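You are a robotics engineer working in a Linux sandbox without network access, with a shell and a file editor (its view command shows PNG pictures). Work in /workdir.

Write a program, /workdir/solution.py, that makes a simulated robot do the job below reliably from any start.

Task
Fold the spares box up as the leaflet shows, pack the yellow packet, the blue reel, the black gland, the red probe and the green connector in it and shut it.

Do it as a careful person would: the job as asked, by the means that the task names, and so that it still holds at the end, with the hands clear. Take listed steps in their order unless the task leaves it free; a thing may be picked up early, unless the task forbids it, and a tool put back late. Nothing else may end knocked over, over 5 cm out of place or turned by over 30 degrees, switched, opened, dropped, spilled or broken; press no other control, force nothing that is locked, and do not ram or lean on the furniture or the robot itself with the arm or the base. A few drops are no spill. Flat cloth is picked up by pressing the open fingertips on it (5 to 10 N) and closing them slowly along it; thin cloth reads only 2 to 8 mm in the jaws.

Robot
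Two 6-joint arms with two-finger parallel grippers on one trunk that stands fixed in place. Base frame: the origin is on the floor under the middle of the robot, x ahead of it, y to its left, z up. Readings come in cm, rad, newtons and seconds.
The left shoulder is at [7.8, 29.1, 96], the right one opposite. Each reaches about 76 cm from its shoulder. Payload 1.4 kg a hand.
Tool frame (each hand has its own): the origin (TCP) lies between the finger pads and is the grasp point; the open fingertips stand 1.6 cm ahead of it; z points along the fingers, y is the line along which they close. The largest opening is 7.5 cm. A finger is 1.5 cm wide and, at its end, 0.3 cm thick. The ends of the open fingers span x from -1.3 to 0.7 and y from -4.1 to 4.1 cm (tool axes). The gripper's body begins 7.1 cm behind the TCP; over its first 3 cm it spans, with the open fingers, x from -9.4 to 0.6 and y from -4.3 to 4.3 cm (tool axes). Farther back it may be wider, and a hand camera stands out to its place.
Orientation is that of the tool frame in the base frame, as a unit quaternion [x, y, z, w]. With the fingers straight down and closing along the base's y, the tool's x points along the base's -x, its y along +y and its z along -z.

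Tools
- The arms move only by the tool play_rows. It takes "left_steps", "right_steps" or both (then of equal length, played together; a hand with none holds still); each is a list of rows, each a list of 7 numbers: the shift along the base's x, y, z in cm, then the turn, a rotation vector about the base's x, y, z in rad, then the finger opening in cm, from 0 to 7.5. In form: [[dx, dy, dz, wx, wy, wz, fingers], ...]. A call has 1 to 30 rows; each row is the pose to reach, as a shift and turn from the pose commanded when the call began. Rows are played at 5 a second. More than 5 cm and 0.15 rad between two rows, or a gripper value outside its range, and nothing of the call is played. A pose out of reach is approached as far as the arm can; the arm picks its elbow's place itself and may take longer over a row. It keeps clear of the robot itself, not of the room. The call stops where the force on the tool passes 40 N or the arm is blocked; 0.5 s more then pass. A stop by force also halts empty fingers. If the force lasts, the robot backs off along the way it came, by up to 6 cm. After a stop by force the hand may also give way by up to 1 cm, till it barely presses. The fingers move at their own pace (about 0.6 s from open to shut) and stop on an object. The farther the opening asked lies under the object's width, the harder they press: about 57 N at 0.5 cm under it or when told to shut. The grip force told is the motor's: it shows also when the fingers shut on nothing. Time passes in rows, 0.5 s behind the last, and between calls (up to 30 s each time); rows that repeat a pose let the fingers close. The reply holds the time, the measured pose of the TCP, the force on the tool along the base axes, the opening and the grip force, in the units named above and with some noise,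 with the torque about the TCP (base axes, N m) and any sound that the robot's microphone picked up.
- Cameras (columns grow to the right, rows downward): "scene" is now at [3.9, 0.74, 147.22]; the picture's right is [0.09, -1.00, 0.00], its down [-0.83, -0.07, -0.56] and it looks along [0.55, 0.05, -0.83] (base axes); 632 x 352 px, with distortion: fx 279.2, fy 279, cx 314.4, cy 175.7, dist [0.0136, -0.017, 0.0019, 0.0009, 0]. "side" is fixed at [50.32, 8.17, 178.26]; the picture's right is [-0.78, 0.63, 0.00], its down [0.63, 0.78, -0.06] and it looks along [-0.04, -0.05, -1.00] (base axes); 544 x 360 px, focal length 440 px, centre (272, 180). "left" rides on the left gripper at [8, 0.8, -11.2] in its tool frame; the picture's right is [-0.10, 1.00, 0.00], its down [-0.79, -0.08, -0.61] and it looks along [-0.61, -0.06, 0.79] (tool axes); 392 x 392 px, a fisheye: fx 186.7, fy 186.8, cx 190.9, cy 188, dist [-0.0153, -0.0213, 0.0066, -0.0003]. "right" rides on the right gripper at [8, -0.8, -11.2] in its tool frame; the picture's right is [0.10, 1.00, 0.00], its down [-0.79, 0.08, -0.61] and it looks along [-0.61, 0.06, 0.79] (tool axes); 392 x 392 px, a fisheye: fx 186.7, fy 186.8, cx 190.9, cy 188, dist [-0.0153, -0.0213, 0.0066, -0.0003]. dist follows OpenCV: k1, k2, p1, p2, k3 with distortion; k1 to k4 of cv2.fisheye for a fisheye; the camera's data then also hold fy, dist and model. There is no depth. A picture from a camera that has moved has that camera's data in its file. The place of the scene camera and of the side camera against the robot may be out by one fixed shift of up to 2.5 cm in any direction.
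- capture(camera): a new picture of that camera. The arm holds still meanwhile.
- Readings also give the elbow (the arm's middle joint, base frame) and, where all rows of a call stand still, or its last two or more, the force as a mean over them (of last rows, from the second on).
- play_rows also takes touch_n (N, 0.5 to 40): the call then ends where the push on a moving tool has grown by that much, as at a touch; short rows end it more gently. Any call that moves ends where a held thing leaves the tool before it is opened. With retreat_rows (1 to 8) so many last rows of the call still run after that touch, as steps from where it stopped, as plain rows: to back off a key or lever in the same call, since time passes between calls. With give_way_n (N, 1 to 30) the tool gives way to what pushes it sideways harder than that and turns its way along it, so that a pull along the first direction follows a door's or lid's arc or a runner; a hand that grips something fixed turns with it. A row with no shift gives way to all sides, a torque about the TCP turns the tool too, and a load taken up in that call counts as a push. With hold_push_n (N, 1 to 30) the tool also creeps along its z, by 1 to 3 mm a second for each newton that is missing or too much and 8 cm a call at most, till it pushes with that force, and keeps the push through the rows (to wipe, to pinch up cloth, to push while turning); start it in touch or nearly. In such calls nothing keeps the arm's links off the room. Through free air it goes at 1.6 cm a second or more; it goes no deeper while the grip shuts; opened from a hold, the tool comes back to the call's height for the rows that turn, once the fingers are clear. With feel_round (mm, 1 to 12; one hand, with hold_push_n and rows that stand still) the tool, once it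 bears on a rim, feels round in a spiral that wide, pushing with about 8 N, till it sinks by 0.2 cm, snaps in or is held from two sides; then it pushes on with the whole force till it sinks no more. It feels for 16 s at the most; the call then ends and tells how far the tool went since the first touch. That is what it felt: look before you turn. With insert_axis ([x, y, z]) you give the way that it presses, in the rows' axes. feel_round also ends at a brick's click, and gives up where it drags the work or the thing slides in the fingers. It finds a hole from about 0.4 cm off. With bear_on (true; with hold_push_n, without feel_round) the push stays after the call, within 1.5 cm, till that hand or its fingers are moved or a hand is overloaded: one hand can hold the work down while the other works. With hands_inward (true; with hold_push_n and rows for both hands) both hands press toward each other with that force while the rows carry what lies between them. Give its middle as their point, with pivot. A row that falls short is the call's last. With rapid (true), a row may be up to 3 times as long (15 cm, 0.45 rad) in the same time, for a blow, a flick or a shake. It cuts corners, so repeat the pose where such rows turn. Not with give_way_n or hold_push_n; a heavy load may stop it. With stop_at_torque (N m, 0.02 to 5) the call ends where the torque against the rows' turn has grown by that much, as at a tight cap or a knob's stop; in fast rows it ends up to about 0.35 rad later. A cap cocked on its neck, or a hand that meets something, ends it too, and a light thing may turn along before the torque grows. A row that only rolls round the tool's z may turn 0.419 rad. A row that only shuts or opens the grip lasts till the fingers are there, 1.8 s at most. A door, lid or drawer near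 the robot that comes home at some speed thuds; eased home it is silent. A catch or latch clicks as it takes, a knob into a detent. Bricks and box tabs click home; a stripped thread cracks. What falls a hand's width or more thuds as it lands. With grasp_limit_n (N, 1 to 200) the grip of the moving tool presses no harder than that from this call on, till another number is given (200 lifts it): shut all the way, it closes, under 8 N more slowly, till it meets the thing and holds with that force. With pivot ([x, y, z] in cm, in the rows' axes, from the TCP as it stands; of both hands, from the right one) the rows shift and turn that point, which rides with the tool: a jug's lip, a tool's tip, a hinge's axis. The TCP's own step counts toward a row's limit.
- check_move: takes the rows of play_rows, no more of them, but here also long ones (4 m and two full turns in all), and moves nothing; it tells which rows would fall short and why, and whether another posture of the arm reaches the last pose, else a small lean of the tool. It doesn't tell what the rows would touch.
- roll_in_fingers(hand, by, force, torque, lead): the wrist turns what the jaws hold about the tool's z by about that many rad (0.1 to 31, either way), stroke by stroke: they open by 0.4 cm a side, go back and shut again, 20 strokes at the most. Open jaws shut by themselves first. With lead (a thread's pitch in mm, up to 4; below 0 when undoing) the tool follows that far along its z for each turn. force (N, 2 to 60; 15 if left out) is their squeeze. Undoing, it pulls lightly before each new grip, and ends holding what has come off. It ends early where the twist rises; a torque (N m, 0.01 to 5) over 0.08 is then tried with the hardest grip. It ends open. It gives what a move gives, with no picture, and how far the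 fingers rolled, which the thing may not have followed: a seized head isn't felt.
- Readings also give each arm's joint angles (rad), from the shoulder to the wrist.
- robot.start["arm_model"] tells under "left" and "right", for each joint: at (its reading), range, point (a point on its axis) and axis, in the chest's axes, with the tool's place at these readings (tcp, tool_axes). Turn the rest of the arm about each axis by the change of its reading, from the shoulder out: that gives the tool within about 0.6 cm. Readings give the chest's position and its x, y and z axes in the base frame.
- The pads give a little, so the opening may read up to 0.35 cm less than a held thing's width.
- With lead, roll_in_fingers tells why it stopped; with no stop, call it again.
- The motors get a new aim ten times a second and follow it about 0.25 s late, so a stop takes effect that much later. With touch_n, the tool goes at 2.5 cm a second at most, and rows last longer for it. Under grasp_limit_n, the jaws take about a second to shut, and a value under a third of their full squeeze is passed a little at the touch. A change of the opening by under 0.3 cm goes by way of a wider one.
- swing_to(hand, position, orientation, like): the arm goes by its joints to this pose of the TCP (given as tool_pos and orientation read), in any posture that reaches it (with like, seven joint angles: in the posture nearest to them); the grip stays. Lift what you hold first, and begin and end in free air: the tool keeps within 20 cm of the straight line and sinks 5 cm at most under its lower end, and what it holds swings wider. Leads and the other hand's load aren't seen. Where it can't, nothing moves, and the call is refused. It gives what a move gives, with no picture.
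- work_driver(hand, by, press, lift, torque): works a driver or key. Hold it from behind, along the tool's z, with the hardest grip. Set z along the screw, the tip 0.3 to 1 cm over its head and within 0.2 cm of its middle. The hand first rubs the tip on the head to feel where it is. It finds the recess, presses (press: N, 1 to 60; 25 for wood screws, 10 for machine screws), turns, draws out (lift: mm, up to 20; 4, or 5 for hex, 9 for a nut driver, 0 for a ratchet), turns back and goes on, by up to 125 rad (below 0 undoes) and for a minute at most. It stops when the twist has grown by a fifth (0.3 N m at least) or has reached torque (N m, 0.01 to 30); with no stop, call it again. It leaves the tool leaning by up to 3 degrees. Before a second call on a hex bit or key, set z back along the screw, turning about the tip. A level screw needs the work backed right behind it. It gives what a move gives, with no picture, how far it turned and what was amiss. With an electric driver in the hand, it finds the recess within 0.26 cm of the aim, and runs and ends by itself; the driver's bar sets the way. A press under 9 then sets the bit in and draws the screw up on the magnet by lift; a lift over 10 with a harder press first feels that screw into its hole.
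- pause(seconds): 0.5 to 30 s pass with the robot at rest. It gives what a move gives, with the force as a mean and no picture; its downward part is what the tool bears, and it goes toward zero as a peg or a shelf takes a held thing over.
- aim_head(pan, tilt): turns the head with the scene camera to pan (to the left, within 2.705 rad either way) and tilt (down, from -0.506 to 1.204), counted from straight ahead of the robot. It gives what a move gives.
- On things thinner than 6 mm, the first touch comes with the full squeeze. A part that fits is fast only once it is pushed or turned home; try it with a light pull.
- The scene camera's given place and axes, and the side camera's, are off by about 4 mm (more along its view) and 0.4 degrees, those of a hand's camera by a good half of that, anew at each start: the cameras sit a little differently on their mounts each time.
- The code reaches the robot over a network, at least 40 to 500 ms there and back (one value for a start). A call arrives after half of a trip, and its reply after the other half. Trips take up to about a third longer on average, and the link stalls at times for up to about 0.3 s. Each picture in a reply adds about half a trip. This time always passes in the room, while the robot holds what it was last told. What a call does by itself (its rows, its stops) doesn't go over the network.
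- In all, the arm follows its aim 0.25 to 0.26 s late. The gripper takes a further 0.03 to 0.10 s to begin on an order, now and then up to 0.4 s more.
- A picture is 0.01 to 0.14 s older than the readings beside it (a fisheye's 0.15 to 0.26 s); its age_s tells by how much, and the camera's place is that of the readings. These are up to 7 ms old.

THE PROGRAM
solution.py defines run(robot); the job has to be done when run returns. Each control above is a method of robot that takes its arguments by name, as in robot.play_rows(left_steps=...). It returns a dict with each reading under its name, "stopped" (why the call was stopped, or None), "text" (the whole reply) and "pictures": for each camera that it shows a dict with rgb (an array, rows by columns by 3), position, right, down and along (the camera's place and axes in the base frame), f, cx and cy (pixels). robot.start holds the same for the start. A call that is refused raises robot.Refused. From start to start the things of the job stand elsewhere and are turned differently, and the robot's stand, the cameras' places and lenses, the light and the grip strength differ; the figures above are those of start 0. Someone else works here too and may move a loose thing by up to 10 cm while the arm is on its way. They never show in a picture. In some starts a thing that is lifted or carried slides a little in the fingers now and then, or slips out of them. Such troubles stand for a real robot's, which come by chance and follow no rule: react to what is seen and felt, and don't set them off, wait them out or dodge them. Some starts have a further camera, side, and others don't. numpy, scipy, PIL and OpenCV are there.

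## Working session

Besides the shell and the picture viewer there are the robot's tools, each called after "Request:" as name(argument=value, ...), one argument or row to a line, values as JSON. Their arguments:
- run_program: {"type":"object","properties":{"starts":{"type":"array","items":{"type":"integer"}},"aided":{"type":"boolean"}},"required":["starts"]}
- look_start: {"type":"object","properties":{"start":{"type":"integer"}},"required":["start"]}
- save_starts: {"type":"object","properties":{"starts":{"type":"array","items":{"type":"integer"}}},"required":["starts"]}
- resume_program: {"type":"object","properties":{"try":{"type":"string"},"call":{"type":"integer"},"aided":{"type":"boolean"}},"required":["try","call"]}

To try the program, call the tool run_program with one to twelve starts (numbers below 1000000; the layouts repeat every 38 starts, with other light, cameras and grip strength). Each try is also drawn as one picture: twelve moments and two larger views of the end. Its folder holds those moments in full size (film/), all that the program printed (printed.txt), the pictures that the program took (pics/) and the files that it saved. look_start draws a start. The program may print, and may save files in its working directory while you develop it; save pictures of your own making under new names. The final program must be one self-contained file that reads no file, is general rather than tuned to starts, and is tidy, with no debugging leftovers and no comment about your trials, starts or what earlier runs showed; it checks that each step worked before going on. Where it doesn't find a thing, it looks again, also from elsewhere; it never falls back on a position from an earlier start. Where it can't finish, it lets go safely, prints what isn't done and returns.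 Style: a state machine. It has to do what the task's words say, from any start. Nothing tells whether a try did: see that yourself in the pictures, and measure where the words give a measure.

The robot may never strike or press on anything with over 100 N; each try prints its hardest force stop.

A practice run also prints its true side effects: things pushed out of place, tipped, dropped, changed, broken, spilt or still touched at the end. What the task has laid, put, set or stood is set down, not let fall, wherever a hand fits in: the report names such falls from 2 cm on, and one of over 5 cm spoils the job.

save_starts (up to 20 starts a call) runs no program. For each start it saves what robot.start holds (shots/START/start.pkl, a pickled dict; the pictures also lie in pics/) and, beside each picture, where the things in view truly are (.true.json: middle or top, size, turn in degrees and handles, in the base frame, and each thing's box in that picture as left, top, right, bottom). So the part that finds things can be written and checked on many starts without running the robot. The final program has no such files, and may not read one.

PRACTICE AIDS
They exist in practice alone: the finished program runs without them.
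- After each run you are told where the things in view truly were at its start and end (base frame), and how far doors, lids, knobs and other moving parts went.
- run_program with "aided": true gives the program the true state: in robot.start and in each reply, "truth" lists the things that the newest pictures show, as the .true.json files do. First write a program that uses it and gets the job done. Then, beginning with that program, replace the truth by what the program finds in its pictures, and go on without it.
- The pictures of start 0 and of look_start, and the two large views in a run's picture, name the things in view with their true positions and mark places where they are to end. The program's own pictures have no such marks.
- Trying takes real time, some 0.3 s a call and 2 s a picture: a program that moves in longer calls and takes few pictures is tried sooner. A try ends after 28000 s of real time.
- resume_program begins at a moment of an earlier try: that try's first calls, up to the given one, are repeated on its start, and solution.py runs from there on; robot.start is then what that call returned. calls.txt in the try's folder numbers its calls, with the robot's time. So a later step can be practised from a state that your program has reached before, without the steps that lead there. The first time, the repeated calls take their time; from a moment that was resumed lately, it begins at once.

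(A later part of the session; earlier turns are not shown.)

```bash
cd /workdir && cat p/8_job.py
```

```text
# ------------------------------------------------------------------ the job

class State(Enum):
    SURVEY = 'finding the box and the parts'
    CLEAR = 'making room for the box'
    SIDES = 'folding up the sides'
    EARS = 'folding in the ears'
    FRONT = 'rolling over the front wall'
    WINGS = 'folding in the wings and the flap'
    LID = 'raising the lid'
    PACK = 'packing the parts'
    SHUT = 'shutting the box'
    DONE = 'done'
    RECOVER = 'backing off'
    GIVE_UP = 'giving up'


# The angles at which the hinges should come to rest while the box stands open.
OPEN = ({name: 86 if 'side' in name else 101 if 'wing' in name else 92 for name in HINGES} |
        {'front wall': 90, 'wall top': 84, 'inner wall': 96, 'back wall': 38, 'lid': 10, 'flap': 60})
# Where the box is best worked on: x, y, its turn, and how far its middle keeps from the leaflet and the table's edge.
STANDS = {'far side': (38.5, 5, 8, 19.5, 6), 'near edge': (38.5, 5, 8, 15.5, 10), 'near side': (38.5, 5, 8, 15.5, 6),
          'square': (40, 0, 0, 16.5, 6), 'front': (40, 0, 0, 14.5, 6), 'lid': (40, 0, 0, 15, 10)}
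# Spots round the flat blank that the fingers need as well.
FINGER_ROOM = np.vstack([lattice((-5, 0, 5), (-21,), (0,)), lattice((-15.8, 15.8), (-5, -2, 2, 5), (0,)),
                         lattice((-14.3, 14.3), (18, 21, 23), (0,)), lattice((-3, 0, 3), (31.8,), (0,))])


def wished(*names):
    return {name: OPEN[name] for name in names}


def corners(part, place):
    half = vec(*part.size) / 2
    return apply(place, part.body * (1, 1, 0) if part.round else lattice((-half[0], 0, half[0]), (-half[1], half[1]), (0,)))


class Job:
    """A state machine. Each state's handler does one thing, looks at the result and names the next state."""

    def __init__(self, robot):
        self.rig = Rig(robot)
        self.bench = Bench(self.rig)
        self.hands = None
        self.tries = Counter()
        self.unpacked = list(PARTS)
        self.grips = {part: [] for part in PARTS}   # the grips tried on each part where it lies now
        self.state = self.step = State.SURVEY   # the step is the last state that was part of the job proper
        self.trouble = None

    def run(self):
        while self.state is not State.DONE:
            if self.state not in (State.RECOVER, State.GIVE_UP):
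                self.step = self.state
            try:
                self.state = getattr(self, self.state.name.lower())()
            except Stopped:
                self.state = State.RECOVER
            except Stuck as trouble:
                self.state, self.trouble = State.GIVE_UP, trouble

    def may(self, what, limit):
        """Counts a try and tells whether it is within the limit."""
        self.tries[what] += 1
        return self.tries[what] <= limit

    def must(self, what, limit):
        if not self.may(what, limit):
            raise Stuck(f'{what} failed')

    @property
    def angles(self):
        return self.bench.box.angles

    @property
    def lid_slope(self):
        return self.angles['back wall'] + self.angles['lid']

    def free_hands(self):
        """Lifts both hands off the work and sets down what they carry where it came from."""
        self.tries['blocked'] += 1
        arms, again = self.rig.arms[::(-1) ** self.tries['blocked']], self.tries['blocked'] > 1
        if not again and (holder := next((arm for arm in arms if arm.pressing), None)):
            # The box has to be held down while the other hand comes off it.
            arms = holder.other, holder
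            holder.follow(holder.pressing, step=1)
        for arm in arms:
            if not arm.load and not arm.pressing:
                arm.grip(WIDE if self.step in (State.EARS, State.FRONT) else min(WIDE, arm.gap + 1.5), hold=2)
            arm.rise(4 * again * unit((arm.chain.shoulder - arm.reading()[:3, 3]) * (1, 1, 0)))
        for arm in self.rig.arms:
            if arm.load:
                self.hands.put(arm, arm.load)

    def recover(self):
        """Frees the hands after a move was cut short, and looks at what has come of it."""
        self.must('backing off', 40)
        self.free_hands()
        if self.step is not State.SURVEY:
            self.bench.look()
        self.tries['blocked'] = 0
        return self.step

    def give_up(self):
        steps = list(State)
        undone = [state.value for state in steps[steps.index(self.step):steps.index(State.DONE)]]
        print(f'Stopped because {self.trouble}. Not done: {", ".join(undone)}.')
        if self.unpacked:
            print(f'Not packed: {", ".join(part.name for part in self.unpacked)}.')
        for _ in range(3):
            with suppress(Stopped):
                self.free_hands()
                self.bench.overview()
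                break
        return State.DONE

    def survey(self):
        bench = self.bench
        self.must('the calibration', 4)
        if not bench.calibrate(bench.find_blank()):
            return State.SURVEY
        self.hands = Hands(bench)
        bench.map_table(bench.overview())
        bench.find_parts(PARTS)
        bench.map_table(bench.overview())
        return State.CLEAR

    def work_pose(self, stand):
        bench, sense = self.bench, self.hands.sense
        x, y, yaw, behind, before = STANDS[stand]
        return table_pose(max(min(x, bench.leaflet - behind), bench.front_edge + before),
                          min(y * sense, bench.left_edge - 29 + 9 * sense), 90 + (90 + yaw) * sense)

    def bring(self, stand):
        goal = self.work_pose(stand)
        for _ in range(3):
            change = difference(self.bench.box.pose, goal)
            if abs(change[0]) < 1.6 and abs(change[1]) < 2.5 and abs(change[5]) < 0.07:
                return
            with self.bench.working({}):
                self.hands.drag(goal)

    def arms_for(self, part):
        return sorted(self.rig.arms, key=lambda arm: norm(self.bench.places[part][:3, 3] - arm.chain.shoulder))

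    def untried(self, part, grips):
        return [grip for grip in grips if grip not in self.grips[part]]

    def free_spots(self, part, arm, busy, relay):
        """Spots on the table for a part, the best first: clear of the busy points, uncrowded and in easy reach.
        A relay spot lies between the two arms, on the blank too while that is flat."""
        spots, room = PLAN[::3, ::3].reshape(-1, 3), self.bench.room[::3, ::3].ravel()
        others = [self.bench.places[other][:3, 3] for other in self.unpacked if other is not part]
        room = np.minimum(room, cdist(spots, np.reshape(others, (-1, 3))).min(1, initial=99) - 3.5)
        distance = norm((spots - arm.chain.shoulder)[:, :2])
        leeway = np.full(len(spots), 99) if relay and self.step is State.CLEAR else busy.query(spots[:, :2])[0]
        leeway = leeway - part.size[0] / 2
        cost = (np.maximum(0, 4 - leeway) + 1.5 * np.maximum(0, 6 - room) + 0.3 * np.maximum(0, np.abs(distance - 38) - 10) +
                0.05 * norm(spots - (vec(40, 0, TABLE) if relay else self.bench.places[part][:3, 3])) * (1 + 5 * relay))
        usable = (room > 3.5) & (leeway > 1.7) & (distance < 56)
        return spots[usable][np.argsort(cost[usable])[:120]]

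    def set_aside(self, part, busy):
        """Moves a part to a free spot from which it can be packed, or else to where the other hand can take it on."""
        bench, hands, place = self.bench, self.hands, self.bench.places[part]
        around, grips = {'obstacles': bench.box.surface()}, {}
        headings = [heading for heading in range(0, 360, 15) if part.size[0] < 6 or abs(sind(heading)) < 0.8]
        options = sorted(self.untried(part, product(headings, (10, 25, -8, -22, 38, -32, 45, 50))),
                         key=lambda o: abs(o[1] - 8) + (not part.round) * (45 * abs(sind(2 * o[0])) + 20 * abs(sind(o[0]))))
        for arm in self.arms_for(part):
            grips[arm] = arm.choose(partial(hands.grasp, part, place), options, 1, **around)
        for relay, (arm, (grip, margin)) in product((False, True), grips.items()):
            spots, taker = self.free_spots(part, arm, busy, relay), arm.other if relay else arm
            for spot, skew in product(spots[:len(spots) * (margin > 0.1)], (0, 35, -35, 70, -70, 100, -100)):
                goal = table_pose(*spot[:2], bearing(spot - arm.chain.shoulder) - grip[0] + skew)
                goal[2, 3] += CARD * (norm(around['obstacles'] - spot).min() < 2)
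                ways = hands.grasp(part, goal, *grip)
                if arm.margin(ways, **around) > min(margin, 1.2) - 0.1 and self.can_take(taker, part, goal, relay):
                    self.grips[part].append(grip)
                    if hands.pick(arm, part, grip) and hands.put(arm, ways[1]):
                        bench.places[part], self.grips[part] = goal, []
                    bench.find_parts(self.unpacked)
                    return
        arm = self.arms_for(part)[0]
        if not 62 < norm((place[:3, 3] - arm.chain.shoulder)[:2]) < 78:
            raise Stuck(f'the {part.name} is out of reach')
        hands.draw_closer(arm, part)
        bench.find_parts(self.unpacked)

    def can_take(self, arm, part, place, only_take):
        if only_take:
            return any(arm.margin(self.hands.grasp(part, place, heading, 25)) > 1.5 for heading in (0, 180))
        return self.packing(arm, part, place, 1.4) is not None

    def packing(self, arm, part, place, needed):
        """The grip with which the arm can take a part from that place to its slot, and its pose there; or None."""
        hands = self.hands
        box = self.bench.box if self.step is State.PACK else Box(self.work_pose('lid'), OPEN)
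        slot = apply(box.pose, (part.slot[0] * hands.sense, part.slot[1], CARD))
        azimuth = bearing(-hands.own_end(arm) if part.round else -hands.sense * X)

        def goal(heading):
            return pose(box.pose[:3, :3] @ turn(Z, azimuth - heading), slot)

        def plan(*grip):
            return hands.grasp(part, place, *grip) + hands.grasp(part, goal(grip[0]), *grip)

        options = [(heading, tilt) for tilt in (18, 8, 28, 36) for heading in range(0, 360, 45 if part.round else 180)]
        grip, margin = arm.choose(plan, self.untried(part, options), 1.4, obstacles=box.surface())
        return (grip, goal(grip[0])) if margin >= needed else None

    def clear(self):
        """Sets aside each part that lies where the box will go, or that could not be packed from where it lies."""
        bench = self.bench
        blank = Box(np.eye(4)).surface()
        goals = [self.work_pose(stand) for stand in STANDS]
        path = [blend(bench.box.pose, goal, share) for goal in goals[:2] for share in np.linspace(0, 1, 6)]
        busy = cKDTree(np.vstack([apply(T, blank) for T in path + goals] + [apply(T, FINGER_ROOM) for T in goals])[:, :2])
        for part in PARTS:
            place = bench.places[part]
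            in_the_way = busy.query(corners(part, place)[:, :2])[0].min() < 1.1
            if in_the_way or not any(self.packing(arm, part, place, 1) for arm in self.arms_for(part)):
                if self.may(f'setting aside the {part.name}', 5):
                    self.set_aside(part, busy)
                    return State.CLEAR
        bench.look()
        return State.SIDES

    def start_crease(self, arm, name, stand):
        """Gives a panel that lies too flat for a finger one more stroke. Tells whether it needed one."""
        angle = max(0, self.angles[name])
        if angle > (10.5 if name == 'wall top' else 15 if self.tries[f'creasing the {name}'] >= 4 else 20):
            return False
        self.must(f'creasing the {name}', 22)
        self.bring(stand)
        with self.bench.working({name: 13 if name == 'wall top' else angle + 18}):
            self.hands.pinch_up(arm, name, angle, self.tries[f'creasing the {name}'] - 1)
        return True

    def sides(self):
        hands, names = self.hands, ('left side', 'right side')[::int(self.hands.sense)]
        if any(self.start_crease(hands.front_arm, *task) for task in zip(('wall top', *names), ('far side', 'far side', 'near edge'))):
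            return State.SIDES
        for name, arm, stand in zip(names, (hands.front_arm, hands.lid_arm), ('far side', 'near side')):
            if self.angles[name] < 81 and self.may(f'folding the {name}', 3 if self.angles[name] > 76 else 5):
                self.bring(stand)
                with self.bench.working(wished(name) | {ear: -10 for ear in HINGES if PANELS[ear].parent == name}):
                    hands.hold_down(arm.other, 9.5 * hands.own_end(arm.other)[1])
                    hands.push_over(arm, name, 152, 15.5, 14 + 1.3 * self.tries[f'folding the {name}'])
                    arm.other.rise()
                return State.SIDES
            if self.angles[name] < 70:
                raise Stuck(f'the {name} does not stay up')
        return State.EARS

    def ears(self):
        hands = self.hands
        for end, arm, y in (('back', hands.lid_arm, -10.5), ('front', hands.front_arm, 4.5)):
            names = [name for name in (f'left {end} ear', f'right {end} ear') if self.angles[name] < 76]
            if names:
                self.must(f'folding in the {end} ears', 4)
                self.bring('square')
                with self.bench.working(wished('left side', 'right side', *names) | {'wall top': 13}):
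                    if end == 'front' and self.angles['wall top'] > 24 - 7 * (self.tries['folding in the front ears'] > 1):
                        hands.hold_down(arm, -15)
                        arm.rise()
                    hands.hold_down(arm.other, y)
                    for name in names:
                        hands.fold_ear(arm, name)
                    arm.other.rise()
                return State.EARS
        return State.FRONT

    def front(self):
        hands, locked = self.hands, wished('front wall', 'wall top', 'inner wall')
        if self.angles['front wall'] > 78 and self.angles['wall top'] + self.angles['inner wall'] > 160:
            if self.rig.clicks >= 2 or not self.may('pressing the wall top', 2):
                return State.WINGS
            with self.bench.working(locked):
                hands.press_wall_top()
            return State.FRONT
        self.must('locking the front wall', 5)
        self.bring('front')
        self.rig.clicks = 0
        with self.bench.working(locked):
            hands.hold_down(hands.lid_arm, 4.5)
            hands.roll_front()
            hands.lock_front()
            hands.lid_arm.rise()
        return State.FRONT

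    def wings(self):
        hands, names = self.hands, (*('left wing', 'right wing')[::int(self.hands.sense)], 'flap')
        if any(self.start_crease(hands.lid_arm, *task) for task in zip(names, ('square', 'lid', 'square'))):
            return State.WINGS
        for name in names:
            # The wings have to drop into the box freely; the flap keeps its spring, which holds the lid shut.
            if self.angles[name] < (45 if name == 'flap' else 85):
                self.must(f'folding the {name}', 5)
                self.bring('square')
                with self.bench.working(wished(name)):
                    if name == 'flap':
                        hands.hold_down(hands.front_arm, 14.5)
                        hands.push_over(hands.lid_arm, name, 97 + 7 * self.tries['folding the flap'], 20)
                    else:
                        hands.hold_down(hands.front_arm, 9, 22)
                        hands.push_over(hands.lid_arm, name, 165, 16, 9.5)
                    hands.front_arm.rise()
                return State.WINGS
        return State.LID

    def lid(self):
        hands = self.hands
        if self.lid_slope > (36 if self.tries['raising the lid'] < 4 else 20):
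            return State.PACK
        self.must('raising the lid', 7)
        if self.lid_slope < 6:
            self.bring('lid')
        self.rig.headroom = TABLE + 20
        low = self.lid_slope < 16
        with self.bench.working({'back wall': 20, 'lid': 5, 'flap': self.angles['flap']} if low else wished('back wall', 'lid')):
            hands.hold_down(hands.front_arm, -1, 38)
            if low:
                hands.lift_lid()
            else:
                hands.raise_lid()
            hands.front_arm.rise()
        return State.LID

    def inside(self, part, slack):
        """Whether a part lies in the box and, but for that slack, out of the way of the wings and the flap."""
        x, y, _ = apply(inverse(self.bench.box.pose), corners(part, self.bench.places[part])).T
        return np.abs(x).max() < 7.8 + slack and -5.3 - slack < y.min() and y.max() < 7 + slack

    def pack(self):
        if not self.unpacked:
            return State.SHUT
        bench, hands, part = self.bench, self.hands, self.unpacked[0]
        self.must(f'packing the {part.name}', 7)
        for arm in self.arms_for(part):
            if plan := self.packing(arm, part, bench.places[part], 0.5):
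                grip, goal = plan
                above, way = hands.grasp(part, goal, *grip)
                self.grips[part].append(grip)
                with bench.working({}):
                    laid = hands.pick(arm, part, grip) and hands.put(arm, way)
                    if laid:
                        bench.places[part], self.grips[part] = goal, []
                        arm.go(replace(above, gap=None), above, hold=2)
                        bench.locate(part, arm)
                if not laid:
                    bench.find_parts(self.unpacked)
                if self.inside(part, 0 if self.tries[f'packing the {part.name}'] < 4 else 2):
                    self.unpacked.remove(part)
                return State.PACK
        self.set_aside(part, cKDTree(bench.box.surface()[:, :2]))
        return State.PACK

    def shut(self):
        if self.lid_slope > 171:
            return State.DONE
        if self.lid_slope <= 20:
            return State.LID
        self.must('shutting the lid', 5)
        self.rig.headroom = TABLE + 22
        with self.bench.working({'back wall': 88, 'lid': 94, 'flap': 86}):
            self.hands.lower_lid()
            self.hands.tuck_flap()
            self.rig.pause(5)
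        return State.SHUT


def run(robot):
    Job(robot).run()
```

```bash
cd /workdir && cat p/2_arm.py
```

```text
# ------------------------------------------------------------------ arms

JOINT_LOW = vec(-2.583, -1.536, 0.035, -1.536, 0.035, -2.059)
JOINT_HIGH = vec(1.2, 2.059, 3.054, 1.536, 3.107, 2.059)
SERVO_STIFFNESS = vec(80, 80, 80, 10, 10, 10)                    # N m per rad
JOINT_FLEX = np.radians([0.15, 0.04, 0.06, 0.48, 0.48, 0.48])    # rad per N m, unseen by the motors
WIDE = 7.5
TIP = vec(0.15, 0, 1.58)


def lattice(xs, ys, zs):
    return np.array(list(product(xs, ys, zs)), float)


# The hand above its fingers, as centres of small balls in the tool frame.
HAND = np.vstack([lattice((-8.4, -6.4, -4.4, -2.4, -0.4), (-3.5, -1.2, 1.2, 3.5), (-8, -10)),
                  lattice((-6.4, -2.4), (-2, 2), (-12, -14.5, -17, -19.5)),
                  lattice((7.5, 9), (-1, 1), (-11, -13)), lattice((0, 2.5, 5), (0,), (-14,)),
                  lattice((-5, -7), (0,), (-5.5,))])
BULK = np.vstack([HAND, lattice((-9, -1), (-5.5, 5.5), (-9, -11))])     # what the robot keeps off its own body
HAND_AND_FINGERS = np.vstack([HAND, lattice((-0.3,), (0,), (1, -1, -3, -5)), lattice((-2.5,), (0,), (-2.5, -5))])


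def finger_section(back):
    """The corners of the shut fingers that far behind their tips, from TIP."""
    half = np.interp(back, (0, 1.58, 3.58, 7.1), (0.3, 0.7, 1.3, 2.3))
    slant = np.interp(back, (0, 1.58, 4.1, 5.8, 7.1), (-0.4, -2, -4, -6, -9.5))
    return lattice((0.7, slant), (half, -half), (TIP[2] - back,)) - TIP


FINGERS = np.vstack([finger_section(back) for back in np.arange(0, 7.1, 0.2)])


@dataclass
class Way:
    """A waypoint: the true tool pose, the opening and the force to exert at a point of the tool."""
    pose: np.ndarray
    gap: float = None
    push: np.ndarray = field(default_factory=lambda: np.zeros(3))
    at: np.ndarray = field(default_factory=TIP.copy)

    @classmethod
    def to(cls, point, R, gap=None, push=(0, 0, 0), at=TIP):
        return cls(pose(R, point - R @ at), gap, np.array(push, float), at)

    def moved(self, shift, gap=None):
        """The same waypoint, shifted and without force."""
        return Way(pose(None, shift) @ self.pose, self.gap if gap is None else gap, at=self.at)

    @property
    def point(self):
        return apply(self.pose, self.at)


class Chain:
    """The kinematics of one arm as its motors see it."""

    def __init__(self, model, side):
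        moving = [0, 1, 3, 4, 5, 6]
        chest = pose(None, (0, 0, 96))
        u, _, vt = np.linalg.svd(np.array(model['tool_axes']).T)
        self.side = side
        self.shoulder = vec(6, 30 * side, 96)
        self.zero = np.array(model['at'])[moving]
        self.points = apply(chest, np.array(model['point'])[moving])
        self.axes = unit(np.array(model['axis'])[moving])
        self.tool = chest @ pose(u @ vt, model['tcp'])

    def forward(self, q):
        """The tool pose and each joint's place and axis."""
        T, points, axes = np.eye(4), [], []
        for point, axis, angle in zip(self.points, self.axes, q - self.zero):
            points.append(apply(T, point))
            axes.append(T[:3, :3] @ axis)
            R = rotation(axis * angle)
            T = T @ pose(R, point - R @ point)
        return T @ self.tool, np.array(points), np.array(axes)

    def backward(self, T):
        """The joint angles for tool poses, how much reach is left over, and where the wrist's two big joints are."""
        x, y, z, p = (T[..., :3, k] for k in range(4))
        wrist = p - 16.63 * z - 4.4 * x - self.shoulder
        azimuth = np.arctan2(wrist[..., 1], wrist[..., 0])
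        c, s = np.cos(azimuth), np.sin(azimuth)
        pitch = np.arctan2(-z[..., 2], z[..., 0] * c + z[..., 1] * s)
        pitch = np.where(pitch < -np.pi / 2, pitch + 2 * np.pi, pitch)
        out = np.hypot(wrist[..., 0], wrist[..., 1]) - 2 - 7.4 * np.cos(pitch)
        up = wrist[..., 2] + 7.4 * np.sin(pitch)
        upper, fore, span = 26.4, 25.22, np.hypot(out, up)
        bend = np.arccos(np.clip((span ** 2 - upper ** 2 - fore ** 2) / (2 * upper * fore), -1, 1))
        shoulder = np.pi / 2 - np.arctan2(up, out) - np.arctan2(fore * np.sin(bend), upper + fore * np.cos(bend))
        elbow = bend + 0.2402
        yaw = np.arcsin(np.clip(z[..., 1] * c - z[..., 0] * s, -1, 1))
        normal = np.stack([np.sin(pitch) * c, np.sin(pitch) * s, np.cos(pitch)], -1)
        roll = np.arctan2((y * normal).sum(-1), -(x * normal).sum(-1))
        q = np.stack([-self.side * azimuth, shoulder, elbow, pitch + np.pi / 2 - shoulder - elbow,
                      np.pi / 2 + self.side * yaw, -self.side * roll], -1)
        from_trunk = np.hypot(np.maximum(0, (out + 2) * c - 9), np.maximum(0, up + 8)) - 4.5
        reach = np.min([upper + fore - span, from_trunk, 15 * np.minimum(q - JOINT_LOW, JOINT_HIGH - q).min(-1)], 0)
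        return q, reach, self.shoulder + np.vstack([wrist, np.stack([(out + 2) * c, (out + 2) * s, up], -1)])

    def torques(self, q, loads):
        """The joint torques in N m from loads given as (link, point, force)."""
        _, points, axes = self.forward(q)
        return sum((axes * np.cross(point - points, force)).sum(1) * (np.arange(6) <= link)
                   for link, point, force in loads) / 100

    def flex(self, q, push, at):
        """How far the links bend under their weight and under a push of the tool."""
        T, points, _ = self.forward(q)
        return JOINT_FLEX * self.torques(q, [(1, points[1:3].mean(0), -14.7 * Z), (2, points[2:4].mean(0), -9.8 * Z),
                                             (3, points[4], -7.8 * Z), (5, apply(T, (-3, 0, -10)), -8.8 * Z),
                                             (5, apply(T, at), -push)])

    def displaced(self, T, q, change):
        return self.forward(q + change)[0] @ inverse(self.forward(q)[0]) @ T


class Arm:
    """One arm, moved in true poses: its calibration, its give and its friction are made up for here."""

    # The likely size of its errors: six joint offsets, the camera's mount, the shoulder's place and tilt.
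    ERRORS = np.r_[np.radians([1, 1, 1, 2.5, 2.5, 2.5]), 0.3, 0.3, 0.4, np.radians([0.3] * 3), [1.5] * 3,
                   np.radians([1, 1])]

    def __init__(self, rig, name, side):
        self.rig, self.name, self.side = rig, name, side
        self.chain = Chain(rig.readings['arm_model'][name], side)
        self.set_errors(np.zeros(len(self.ERRORS)))
        self.trim = np.zeros(6)
        self.command, self.opening = self.reading(), min(WIDE, self.gap)
        self.adrift = True      # the commanded pose is only roughly known
        self.other = None
        self.pressing = None    # the waypoint at which it holds the box down
        self.load = None        # while it carries a part: the waypoint at which it took it

    def set_errors(self, errors):
        shoulder = pose(None, self.chain.shoulder)
        self.offsets, self.mount = errors[:6], nudge(errors[6:12])
        self.base = shoulder @ nudge(np.r_[errors[12:], 0]) @ inverse(shoulder)

    def read(self, what):
        return self.rig.readings[f'{self.name}_{what}']

    @property
    def gap(self):
        return self.read('finger_gap')

    def reading(self):
        return pose(Rotation.from_quat(self.read('orientation')).as_matrix(), self.read('tool_pos'))

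    def pose(self, push=np.zeros(3), reading=None):
        """Where the tool truly is."""
        T = self.reading() if reading is None else reading
        q = self.chain.backward(T)[0]
        return self.base @ self.chain.displaced(T, q, self.offsets + self.chain.flex(q, push, TIP))

    def hides(self, eye, point):
        """Whether the hand is in the way from the eye to the point."""
        fingers = [lattice((0,), (side * (self.gap / 2 + 0.3),), (1, -0.5, -2, -3.5, -5)) for side in (1, -1)]
        rays = apply(self.pose(), np.vstack([HAND, *fingers])) - eye
        sight = unit(point - eye)
        return ((rays @ sight > 8) & (norm(np.cross(rays, sight)) < 1.5)).any()

    def joints(self, T):
        return self.chain.backward(inverse(self.base) @ T)[0]

    def aim(self, way):
        """The pose to command so that the tool comes to the waypoint and pushes as asked."""
        T, q = inverse(self.base) @ way.pose, self.joints(way.pose)
        load = self.chain.torques(q, [(5, apply(T, way.at), way.push)])
        change = self.trim - self.offsets - self.chain.flex(q, way.push, way.at) + load / SERVO_STIFFNESS
        return self.chain.displaced(T, q, change)

    def eased(self, way):
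        """The waypoint with no more force than the arm can exert there without being taken for blocked."""
        lag = norm(self.aim(way)[:3, 3] - self.aim(Way(way.pose))[:3, 3])
        return replace(way, push=way.push * min(1, 9 / max(lag, 1)))

    def margin(self, ways, obstacles=np.zeros((0, 3))):
        """The least room left by reach, joint ranges, the robot's body, the things around and the other arm."""
        poses = np.array([way.pose for way in ways])
        _, reach, wrist = self.chain.backward(inverse(self.base) @ poses)
        if reach.min() < -1:
            return reach.min()
        aims = np.array([self.aim(way) for way in ways])
        pushing, (x, _, z) = self.chain.backward(aims)[1], np.vstack([apply(T, BULK) for T in aims]).T
        hand, whole = (np.vstack([apply(T, points) for T in poses]) for points in (HAND, HAND_AND_FINGERS))
        other = self.other.pose()
        other_hand, other_wrist = apply(other, HAND_AND_FINGERS), self.other.chain.backward(other)[2]
        return min(reach.min(), pushing.min(), np.maximum(x - 17.3, z - 90).min(), self.rig.clearance(hand).min() - 1.5,
                   self.rig.clearance(wrist).min() - 5.5, cdist(whole, other_hand).min() - 2.5,
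                   cdist(wrist, other_hand).min() - 6.5, cdist(whole, other_wrist).min() - 6.5,
                   cdist(hand, obstacles).min(initial=99) - 1.8, cdist(wrist, obstacles).min(initial=99) - 6)

    def choose(self, plan, options, enough=1.5, **around):
        """The first option whose waypoints leave enough room, or else the one that leaves most."""
        self.trim = np.zeros(6)
        best, most = None, -np.inf
        for option in options:
            margin = self.margin(plan(*option), **around)
            if margin > most:
                best, most = option, margin
            if most >= enough:
                break
        return best, most

    def plan(self, plan, options, enough=1.5):
        return plan(*self.choose(plan, options, enough)[0])

    def go(self, *ways, **options):
        return self.rig.move({self: ways}, **options)

    def follow(self, *ways, **options):
        """Goes through the waypoints, even if the card slips from between the fingers on the way."""
        for _ in range(5):
            reached = self.go(*ways, **options)
            if reached is None:
                break
            ways = ways[min(reached + 1, len(ways) - 1):]

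    def grip(self, gap, **options):
        """Moves only the fingers."""
        return self.rig.move({self: [Way(None, gap)]}, **options)

    def settle(self, way, limit=0.04):
        self.rig.settle({self: way}, limit)

    def press(self, way):
        """Sets the fingertips down at the waypoint and leaves them pushing."""
        self.travel(way.moved(8 * Z))
        self.settle(way.moved(0.8 * Z))
        self.follow(way.moved(-0.5 * Z), way, step=0.4, hold=1, grasp_limit_n=200)
        self.pressing = way

    def leave(self, *shifts, step=3):
        """Stops pressing and goes by these shifts from where it is."""
        self.trim, self.pressing = np.zeros(6), None
        self.follow(*map(Way(self.pose()).moved, shifts), step=step)

    def rise(self, shift=(0, 0, 0)):
        self.leave(0.8 * Z, 4 * Z - 4 * self.pose()[:3, 2] + shift)

    def resync(self):
        """Makes the commanded pose known again; for free air."""
        self.command = T = self.reading()
        try:
            self.rig.take(self.rig.robot.swing_to(
                hand=self.name, position=T[:3, 3].tolist(), like=self.read('joint angles'),
                orientation=Rotation.from_matrix(T[:3, :3]).as_quat().tolist()))
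            self.adrift = False
        except self.rig.robot.Refused:
            pass

    def aloft(self, T, height):
        """The pose lifted to the height, tilted as far as it takes to stay in reach, and drawn back from the shelf."""
        position = T[:3, 3] + Z * max(0, height - apply(T, TIP)[2])
        axis = np.cross(position - self.chain.shoulder, Z)
        poses = np.array([pose(turn(axis, angle) @ T[:3, :3], position) for angle in range(0, 42, 3)])
        _, reach, wrist = self.chain.backward(inverse(self.base) @ poses)
        best = np.argmax(np.minimum(np.minimum(reach, 1.2), self.rig.clearance(wrist).reshape(2, -1).min(0) - 5))
        points = np.vstack([apply(poses[best], HAND), wrist[best::len(poses)] + (4, 4, 0)])[:, :2]
        return pose(None, (X + Y) * min(0, (self.rig.shelf - points).max(1).min() - 2)) @ poses[best]

    def route(self, way, height):
        """Waypoints up, across by the joints and down to the goal."""
        self.trim = np.zeros(6)
        start, end = self.aloft(self.pose(), height), self.aloft(way.pose, height)
        first, last = self.joints(start), self.joints(end)
        shares = np.linspace(0, 1, int(np.abs(last - first).max() / 0.18) + 2)[1:-1]
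        between = [self.aloft(self.base @ self.chain.forward(first + (last - first) * share)[0], height)
                   for share in shares]
        return [Way(T) for T in (start, *between)] + [Way(end, way.gap), way]

    def travel(self, way, height=None):
        return self.rig.travel({self: way}, height)


class Rig:
    """The robot: its readings, its two arms and its cameras."""

    def __init__(self, robot):
        self.robot, self.readings = robot, dict(robot.start)
        self.arms = self.left, self.right = Arm(self, 'left', 1), Arm(self, 'right', -1)
        self.left.other, self.right.other = self.right, self.left
        self.head = np.eye(4)
        self.headroom = TABLE + 12      # fingertips at this height pass over all that is on the table
        self.horizon = [0], [np.inf]    # for each y, the x at which the leaflet stands
        self.shelf = vec(999, 999)      # the near corner of what stands beside the table
        self.clicks = 0

    def clearance(self, points):
        """How far these points keep from the robot's body, the table, the leaflet and the shelf."""
        x, y, z = points.T
        return np.min([np.maximum(x - 16, z - 89.5), z - TABLE, np.interp(y, *self.horizon) + 0.2 * (z - TABLE) + 1.5 - x,
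                       (self.shelf - points[:, :2]).max(1)], 0)

    def take(self, reply):
        self.readings.update(reply)
        self.clicks += reply.get('heard', '').count('click')
        return reply

    def pause(self, seconds):
        self.take(self.robot.pause(seconds=seconds))

    def view(self, arm=None):
        """A new picture from a hand's camera, or else from the head's."""
        camera = arm.name if arm else 'scene'
        view = View(self.take(self.robot.capture(camera=camera))['pictures'][camera], arm)
        view.pose = self.camera_pose(view)
        return view

    def camera_pose(self, view):
        if view.arm is None:
            return view.nominal @ self.head
        return view.arm.pose(reading=view.reading) @ view.arm.mount @ inverse(view.reading) @ view.nominal

    def travel(self, goals, height=None):
        routes = {}
        for arm, way in goals.items():
            routes[arm] = arm.route(way, height or self.headroom)
            if arm.adrift:
                arm.go(routes[arm][0], hold=1)
                arm.resync()
        slipped = self.move(routes, step=4)
        for arm, way in goals.items():
            if slipped is None and way.point[2] < TABLE + 16 and norm(apply(arm.pose(), way.at) - way.point) > 5:
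                raise Stopped('the hand did not get there')
        return slipped

    def settle(self, goals, limit):
        """Goes to waypoints and trims away what friction and unforeseen forces leave, by up to that many rad."""
        paths = {arm: [way] for arm, way in goals.items()}
        self.move(paths, hold=1)
        for _ in range(4):
            poses = {arm: arm.pose(way.push) for arm, way in goals.items()}
            if all(norm(apply(poses[arm], way.at) - way.point) < 0.15 and norm(difference(poses[arm], way.pose)[3:]) < 0.02
                   for arm, way in goals.items()):
                break
            for arm, way in goals.items():
                arm.trim = np.clip(arm.trim + 0.8 * (arm.joints(way.pose) - arm.joints(poses[arm])), -limit, limit)
            self.move(paths, hold=1)

    @staticmethod
    def rows(paths, first, step, ramp, hold):
        """Cuts paths, from that waypoint on, into rows short enough to be played.
        Each row has its waypoint's number and each arm's pose and opening."""
        rows, now = [], {arm: (arm.command, arm.opening) for arm in paths}
        for number in range(first, max(len(path) for path in paths.values())):
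            goal, count = {}, 1
            for arm, path in paths.items():
                way, (T, gap) = path[min(number, len(path) - 1)], now[arm]
                goal[arm] = (T if way.pose is None else arm.aim(way), gap if way.gap is None else way.gap)
                change = difference(T, goal[arm][0])
                count = max(count, norm(change[:3]) / step, norm(change[3:]) / 0.135,
                            ramp * abs(goal[arm][1] - gap) / 0.9)
            for share in np.linspace(0, 1, int(np.ceil(count)) + 1)[1:]:
                row = {}
                for arm in paths:
                    gap = now[arm][1] + (goal[arm][1] - now[arm][1]) * (share if ramp else 1)
                    last = rows[-1][1][arm][1] if rows else arm.opening
                    # A very small change of the opening would go by way of a wider one.
                    row[arm] = (blend(now[arm][0], goal[arm][0], share), last if abs(gap - last) < 0.33 else gap)
                rows.append((number, row))
            now = goal
        return rows + rows[-1:] * hold

    def play(self, rows, options):
        """Plays rows in one call and keeps track of what is commanded.
        Returns the waypoint at which the call ended early, or None."""
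        steps = {f'{arm.name}_steps': [[*difference(arm.command, row[arm][0]).tolist(), float(np.clip(row[arm][1], 0, WIDE))]
                                       for _, row in rows] for arm in rows[0][1]}
        reply = self.take(self.robot.play_rows(**steps, **options))
        short = {arm: text for key, text in reply.items() for arm in rows[0][1] if arm.name in key and 'reach' in key}
        ends = [int(number) for text in (reply['stopped'] or '', *short.values()) for number in re.findall(r'row (\d+)', text)]
        end = min(ends + [len(rows)]) - 1
        for arm, (T, gap) in rows[end][1].items():
            if arm in short:
                before = rows[end - 1][1][arm][0] if end else arm.command
                missing = float((re.findall(r'short by ([\d.]+) cm', short[arm]) or [0])[0])
                T, arm.adrift = blend(T, before, min(1, missing / (norm(difference(T, before)[:3]) + 0.01))), True
            arm.command, arm.opening = T, gap
        if reply['stopped']:
            for arm in self.arms:
                arm.command, arm.adrift = arm.reading(), True
        return rows[end][0] if short or reply['stopped'] else None

    def move(self, paths, step=3.0, hold=0, ramp=False, **options):
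        """Plays the arms' paths together, leaving out waypoints that are out of reach. Returns the number of the
        waypoint at which a held thing left the fingers, or None; raises Stopped when a hand ran into something."""
        rows = self.rows(paths, 0, step, ramp, hold)
        while rows:
            ended = self.play(rows[:30], options)
            if stop := self.readings['stopped']:
                if 'left the tool' not in stop:
                    raise Stopped(stop)
                for arm in self.arms:
                    if arm.pressing and arm not in paths:
                        arm.follow(arm.pressing, step=1)
                return ended
            rows = rows[30:] if ended is None else self.rows(paths, ended + 1, step, ramp, hold)
        return None
```

```bash
cd /workdir && cat p/6_bench.py p/3_box.py; cat x1.py mk.sh; ls runs | tail -14
```

```text
# ------------------------------------------------------------------ the bench

CAMERA = vec(8, 0, -11.2)           # a hand's camera in the tool frame
SIGHT = unit(vec(-0.14, 0, 1))      # the middle of what it sees past the fingers


def looking(eye, target, azimuth):
    """The waypoint that has the hand's camera at the eye and the target in sight."""
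    R, sight = facing(azimuth), unit(target - eye)
    R = turn(np.cross(R @ SIGHT, sight), np.degrees(np.arccos(R @ SIGHT @ sight))) @ R
    return Way.to(eye, R, WIDE, at=CAMERA)


class Bench:
    """What is known of the table, the box and the parts, and the looking that finds it out."""

    # For the left arm, and mirrored for the right: where its camera is put for calibration and which way it faces.
    STATIONS = ((28, 20, 104, -20), (34, 32, 100, -75), (26, 2, 103, 0), (44, 26, 102, -110), (30, 0, 101, 25),
                (39, 12, 103, -60), (22, 26, 98, -45), (40, 14, 106, 40), (28, -2, 101, -30), (40, 22, 101, -10),
                (34, 10, 98, -95), (24, 12, 96, 20))
    # Likewise for a search: where the camera is put, which spot it looks at and which way it faces.
    LOOKOUTS = (((33, 18, 104), (48, 26), 0), ((42, 22, 104), (62, 6), -35), ((36, 22, 102), (28, 0), -90),
                ((30, 36, 102), (34, 44), 30))

    def __init__(self, rig):
        self.rig = rig
        self.box = None
        self.hoped = {}     # the angles that the hinges being worked on should come to
        self.places = {}    # each part's pose on the table, with X along its length
        self.room = self.front_edge = self.left_edge = self.leaflet = None

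    @property
    def sense(self):
        """1 if the box has its lid to the robot's right and its right side toward the robot, else -1."""
        return -np.sign(self.box.pose[0, 0])

    def park(self):
        self.rig.travel({arm: Way.to(vec(26, 44 * arm.side, 102), facing(20 * arm.side, 10)) for arm in self.rig.arms})

    def overview(self):
        """A picture from the head with the arms out of the way."""
        self.park()
        return self.rig.view()

    def find_blank(self):
        for pan in (0, 0.4, -0.4):
            self.rig.take(self.rig.robot.aim_head(pan=pan, tilt=1.0))
            view = self.overview()
            box, share = fit_box([view], search_box(view, Box(table_pose(45, 0, 0)), np.arange(0, 360, 4)))
            if share > 0.5:
                self.box = box
                self.map_table(view)
                return view
        raise Stuck('the flat box is not to be seen')

    def map_table(self, view):
        """Finds the table's edges, the leaflet's foot and how much room there is round each spot, parts aside."""
        pixels, (x, y, _) = view.project(PLAN), np.moveaxis(PLAN, 2, 0)
        blank = cv2.dilate(sample(box_mask(view, self.box), pixels), np.ones((5, 5))) > 127
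        bare = cv2.morphologyEx(sample(np.uint8(view.table) * 255, pixels), cv2.MORPH_OPEN, np.ones((3, 3))) > 127
        free = cv2.morphologyEx(np.uint8(bare | blank), cv2.MORPH_CLOSE, np.ones((3, 3)))
        labels = cv2.connectedComponents(free, connectivity=4)[1]
        free = labels == np.bincount(labels[blank]).argmax()
        ahead = np.abs(y[0]) < 32
        self.front_edge = np.percentile(np.where(free, x, 99).min(0)[ahead], 60)
        self.left_edge = np.median(np.where(free, y, -99).max(1)[np.abs(x[:, 0] - self.front_edge - 20) < 15])
        self.rig.shelf = vec(self.front_edge + 24, self.left_edge + 1)
        far = np.where(free & ahead, x, 0).max(0)
        far = np.where((far > 50) & (y[0] < self.left_edge - 3), far, 99)
        self.rig.horizon = y[0], -cv2.dilate(-far, np.ones((7, 1))).ravel()
        self.leaflet = np.percentile(far[np.abs(y[0]) < 22], 20)
        for place in self.places.values():
            free |= norm(PLAN - place[:3, 3]) < 5
        free &= (x >= self.front_edge) & (y <= self.left_edge)
        self.room = cv2.distanceTransform(np.uint8(np.pad(free, 1)), cv2.DIST_L2, 5)[1:-1, 1:-1] * PLAN_CELL

    def calibrate(self, overview):
        """Tells whether the arms and cameras could be calibrated on the flat blank."""
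        rig, calibration = self.rig, Calibration(self.rig, self.box)
        middle = apply(self.box.pose, (0, 6, 0))
        shift = np.clip(middle - (44, -2, TABLE), (-2, -12, 0), (4, 4, 0))
        calibration.add_view(overview)
        for arm in rig.arms:
            for number, (x, y, z, azimuth) in enumerate(self.STATIONS):
                ways = (looking(vec(x, y * arm.side, z) + share * shift, middle, azimuth * arm.side) for share in (1, 0))
                if way := next((way for way in ways if arm.margin([way]) > 0.7), None):
                    arm.travel(way)
                    arm.go(way, hold=1)
                    if calibration.add_view(rig.view(arm)) and number < 3:
                        calibration.solve()
            calibration.add_view(self.overview())
        if not calibration.finish():
            return False
        for arm in rig.arms:
            def plan(y, tilt):
                point = apply(calibration.box.pose, (0, y, CARD))
                return [Way.to(point, facing(bearing(point - arm.chain.shoulder), tilt), 0, -14 * Z)]

            way, = arm.plan(plan, product(vec(-4, -14, 8, 20) * arm.side * self.sense, (10, 25, 40)), 2)
            way = arm.eased(way)
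            arm.press(way)
            calibration.add_touch(arm, way.push)
            arm.rise()
            self.overview()
        calibration.solve(2)
        self.box = calibration.box
        return True

    def watch(self, height=92, aside=26):
        """Pictures of the box from the head and from both its ends."""
        middle = apply(self.box.pose, (0, 4, 0))
        x, y = np.clip(middle[0] - 6, 30, 38), np.clip(middle[1], -10, 10)
        self.rig.travel({arm: arm.plan(lambda back: [Way.to(vec(x - back, y + aside * arm.side, height),
                                                            facing(-80 * arm.side, 35))], product((0, 3, 6, 9)))[0]
                         for arm in self.rig.arms})
        return [self.rig.view(arm) for arm in (None, *self.rig.arms)]

    def look(self):
        """Measures anew where the box stands and how far the hinges that were worked on are folded."""
        for stand, doubted in (((), {}), ((98, 30), self.box.angles)):
            box, share = measure(self.watch(*stand), self.box, doubted | self.hoped)
            if share > 0.45:
                self.box, self.hoped = box, {}
                return
        raise Stuck('the box no longer stands as it should')

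    @contextmanager
    def working(self, hoped):
        """Wraps a piece of work on the box, which is measured afterwards."""
        self.hoped = hoped
        yield
        self.look()

    def spot(self, view, part, around, within):
        """What looks most like the part near a point: how much so, and its pose. What lies a long way off or where
        another part is counts less."""
        x, y, _ = np.moveaxis(FINE_PLAN, 2, 0)
        allowed = (norm(FINE_PLAN - around) < within) & (x > self.front_edge - 4) & (y < self.left_edge + 2)
        others = [place[:3, 3] for other, place in self.places.items() if other is not part]
        best = 0, np.eye(4)
        for overlap, place in sightings(view, part, allowed):
            point = place[:3, 3]
            worth = overlap - 0.003 * norm(point - around) - 0.25 * any(norm(point - other) < 2.8 for other in others)
            if worth > best[0] and not any(arm.hides(view.pose[:3, 3], point + Z) for arm in self.rig.arms):
                best = worth, pose(None, CARD * Z * (norm(self.box.surface() - point).min() < 1)) @ place
        return best

    def search_views(self):
        yield self.overview()
        for (eye, target, azimuth), arm in product(self.LOOKOUTS, self.rig.arms):
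            way = looking(vec(*eye) * (1, arm.side, 1), vec(*target, TABLE) * (1, arm.side, 1), azimuth * arm.side)
            if arm.margin([way]) > 1:
                arm.travel(way)
                arm.go(way, hold=1)
                yield self.rig.view(arm)
                self.park()

    def find_parts(self, parts):
        """Looks for these parts from the head and, as long as one is in doubt, from elsewhere."""
        before, best = dict(self.places), dict.fromkeys(parts, 0)
        for view in self.search_views():
            # The dark sides of other parts can pass for the black one, so that comes last.
            for part in sorted(parts, key=lambda part: 'black' in part.name):
                last = before.get(part, self.box.pose)
                worth, place = self.spot(view, part, last[:3, 3], 70)
                if part in before and norm(place[:3, 3] - last[:3, 3]) < 1.5 and worth < 0.7:
                    worth, place = worth + 0.2, last
                if worth > max(best[part], 0.35):
                    best[part], self.places[part] = worth, place
            if min(best.values(), default=1) > 0.62:
                break
        self.park()
        for part in parts:
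            if not best[part]:
                raise Stuck(f'the {part.name} is not to be seen')

    def locate(self, part, arm):
        """Looks with a hand's camera for a part near where it should lie, and tells whether it is there."""
        expected = self.places[part]
        worth, place = self.spot(self.rig.view(arm), part, expected[:3, 3], 13)
        if worth > 0.35:
            twist = bearing(expected[:, 0]) - bearing(place[:, 0])
            self.places[part] = place @ pose(turn(Z, twist if part.round else 180 * round(twist / 180)))
        return worth > 0.35


# ------------------------------------------------------------------ the box

@dataclass(frozen=True)
class Panel:
    """A part of the blank as it lies flat: the middle of its hinge, the way it extends and its outline."""
    name: str
    parent: str
    hinge: tuple
    out: tuple
    length: float
    outline: tuple


def panels():
    def across(name, parent, start, length, *half):
        outline = half + tuple((-x, y) for x, y in reversed(half))
        return Panel(name, parent, (0, start, CARD / 2), (0, np.sign(start), 0), length, outline)

    def beside(name, parent, hinge, out, length, *outline):
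        return Panel(f'{side} {name}', parent, (sx * hinge[0], hinge[1], CARD / 2), (sx * out[0], out[1], 0), length,
                     tuple((sx * x, y) for x, y in outline))

    yield across('base', None, -7.15, 0, (9.15, -7.15), (9.15, 7.15))
    yield across('front wall', 'base', -7.15, 5.13, (9.2, -12.28), (9.2, -7.15))
    yield across('wall top', 'front wall', -12.28, 5.57, (8.85, -12.93), (8.85, -12.28))
    yield across('inner wall', 'wall top', -12.93, 4.92, (3.3, -17.85), (3.6, -18.15), (6.6, -18.15), (6.9, -17.85),
                 (8.55, -17.85), (8.85, -12.93))
    yield across('back wall', 'base', 7.15, 5.12, (9.2, 7.15), (9.2, 12.27))
    yield across('lid', 'back wall', 12.27, 13.3, (8.68, 12.27), (8.68, 25.57))
    yield across('flap', 'lid', 25.57, 4.33, (8.15, 25.57), (7, 29.9))
    for side, sx in (('left', -1), ('right', 1)):
        yield beside('side', 'base', (9.15, 0), (1, 0), 5.1, (9.15, -6.83), (14.25, -6.83), (14.25, 6.83), (9.15, 6.83))
        for end, sy in (('front', -1), ('back', 1)):
            yield beside(f'{end} ear', f'{side} side', (11.8, 6.83 * sy), (0, sy), 5.92, (9.6, 6.83 * sy),
                         (14.05, 6.83 * sy), (14.05, 10.95 * sy), (13.1, 12.75 * sy), (9.6, 12.75 * sy))
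        yield beside('wing', 'lid', (8.68, 20.5), (1, 0), 4.27, (8.68, 13.15), (9.7, 13.35), (10.5, 13.9), (11.5, 15.1),
                     (12.95, 17.7), (12.95, 23.3), (8.68, 24.85))


PANELS = {panel.name: panel for panel in panels()}
HINGES = list(PANELS)[1:]


@dataclass
class Edges:
    """Points on the panels' outlines, each with the directions along the edge, out of the panel and off its face."""
    panel: np.ndarray
    point: np.ndarray
    along: np.ndarray
    outward: np.ndarray
    normal: np.ndarray
    cut: np.ndarray     # a free edge, not a hinge

    def __getitem__(self, which):
        return Edges(*(values[which] for values in vars(self).values()))


def flat_edges(spacing):
    rows = []
    for number, panel in enumerate(PANELS.values()):
        corners = np.array([(x, y, CARD / 2) for x, y in panel.outline])
        sense = np.sign(np.cross(corners, np.roll(corners, -1, 0))[:, 2].sum())
        for start, end in zip(corners, np.roll(corners, -1, 0)):
            count, along = int(norm(end - start) / spacing), unit(end - start)
            outward = sense * np.cross(along, Z)
            for share in (np.arange(count) + 0.5) / max(count, 1):
                point = start + (end - start) * share
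                beyond = tuple(point[:2] + 0.1 * outward[:2])
                cut = all(cv2.pointPolygonTest(np.float32(other.outline), beyond, False) < 0 for other in PANELS.values())
                rows.append((number, point, along, outward, Z, cut))
    return Edges(*map(np.array, zip(*rows)))


EDGES, FEW_EDGES = flat_edges(0.55), flat_edges(0.8)


def millimetres(points):
    """The cells of SHAPES that points of the flat blank fall in."""
    return np.clip((np.asarray(points)[..., :2] + (15.55, 21.05)) * 10, 0, (309, 519)).astype(np.int32)


SHAPES = np.array([cv2.fillPoly(np.zeros((520, 310), np.uint8), [millimetres(panel.outline)], 1)
                   for panel in PANELS.values()])
FACE_PANELS, *FACE_CELLS = np.nonzero(SHAPES[:, ::12, ::12])
FACE_POINTS = np.c_[1.2 * np.transpose(FACE_CELLS[::-1]) - (15.5, 21), np.zeros(len(FACE_PANELS))]


class Box:
    """Where the box stands and how far each hinge is folded."""

    def __init__(self, T, angles=None):
        self.pose = T
        self.angles = dict.fromkeys(HINGES, 0.0) | (angles or {})
        self.panel_poses = self.unfold()

    def changed(self, T=None, angles=None):
        return Box(self.pose if T is None else T, self.angles | (angles or {}))

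    def unfold(self):
        poses = {'base': self.pose}
        for name in HINGES:
            panel = PANELS[name]
            R = rotation(vec(panel.out[1], -panel.out[0], 0) * np.radians(self.angles[name]))
            poses[name] = poses[panel.parent] @ pose(R, panel.hinge - R @ panel.hinge)
        return np.array(list(poses.values()))

    def place(self, edges):
        """The flat blank's edges where they are now."""
        T = self.panel_poses[edges.panel]
        point, along, outward, normal = (np.einsum('nij,nj->ni', T[:, :3, :3], v)
                                         for v in (edges.point, edges.along, edges.outward, edges.normal))
        return Edges(edges.panel, point + T[:, :3, 3], along, outward, normal, edges.cut)

    def surface(self):
        """Points all over the panels."""
        T = self.panel_poses[np.r_[FACE_PANELS, FEW_EDGES.panel]]
        return np.einsum('nij,nj->ni', T[:, :3, :3], np.vstack([FACE_POINTS, FEW_EDGES.point])) + T[:, :3, 3]

    def hides(self, edges, eye):
        """Which of these placed edges lie behind another panel."""
        R, origin = self.panel_poses[:, :3, :3], self.panel_poses[:, None, :3] @ (0, 0, CARD / 2, 1)
        eyes, points = (eye - origin) @ R, (edges.point - origin) @ R
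        share = points[..., 2] / (points[..., 2] - eyes[..., 2] + 1e-9)
        panel, edge = np.nonzero((share > 0.004) & (share < 1) & (np.arange(len(R))[:, None] != edges.panel))
        x, y = millimetres(points[panel, edge] + (eyes[panel, 0] - points[panel, edge]) * share[panel, edge, None]).T
        return np.bincount(edge, SHAPES[panel, y, x], len(edges.point)) > 0

    def way(self, point, R, gap=None, push=(0, 0, 0), at=TIP):
        """A waypoint given in the box frame."""
        axes = self.pose[:3, :3]
        return Way.to(apply(self.pose, point), axes @ R, gap, axes @ push, at)
D.cache=True
N=('back wall','lid','flap','left wing','right wing','front wall')
F=('front wall','wall top','inner wall','left side','right side','left front ear','right front ear')
def note(s,tag):
    front=tag.split()[0] in ('rolled','down','squeezed','relaxed','pressed','eased','let')
    who=s.lid_arm if tag in('pressed','astride','home','released') else s.front_arm
    snap(tag+' '+str(s.fingertips(who)),F if front else N,cams=(None,s.lid_arm if front else s.front_arm))
Hands.note=note
#!/bin/sh
# mk.sh NAME [extra.py]: snapshot the sources and write a dev solution.py
cd /workdir && ./build.sh && mkdir -p snap/$1 && cp src/final.py snap/$1/ && sed "s#/workdir/src#/workdir/snap/$1#" src/devjob.py > snap/$1/devjob.py
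{ echo "import sys; sys.path.insert(0,'/workdir/snap/$1')"; echo "from devjob import *"; [ -n "$2" ] && cat $2; echo "def run(robot): main(robot)"; } > solution.py
061_start9
062_start34
063_start12
063_start13
063_start15
063_start18
063_start19
063_start22
063_start3
063_start34
063_start36
063_start5
063_start7
063_start9
```

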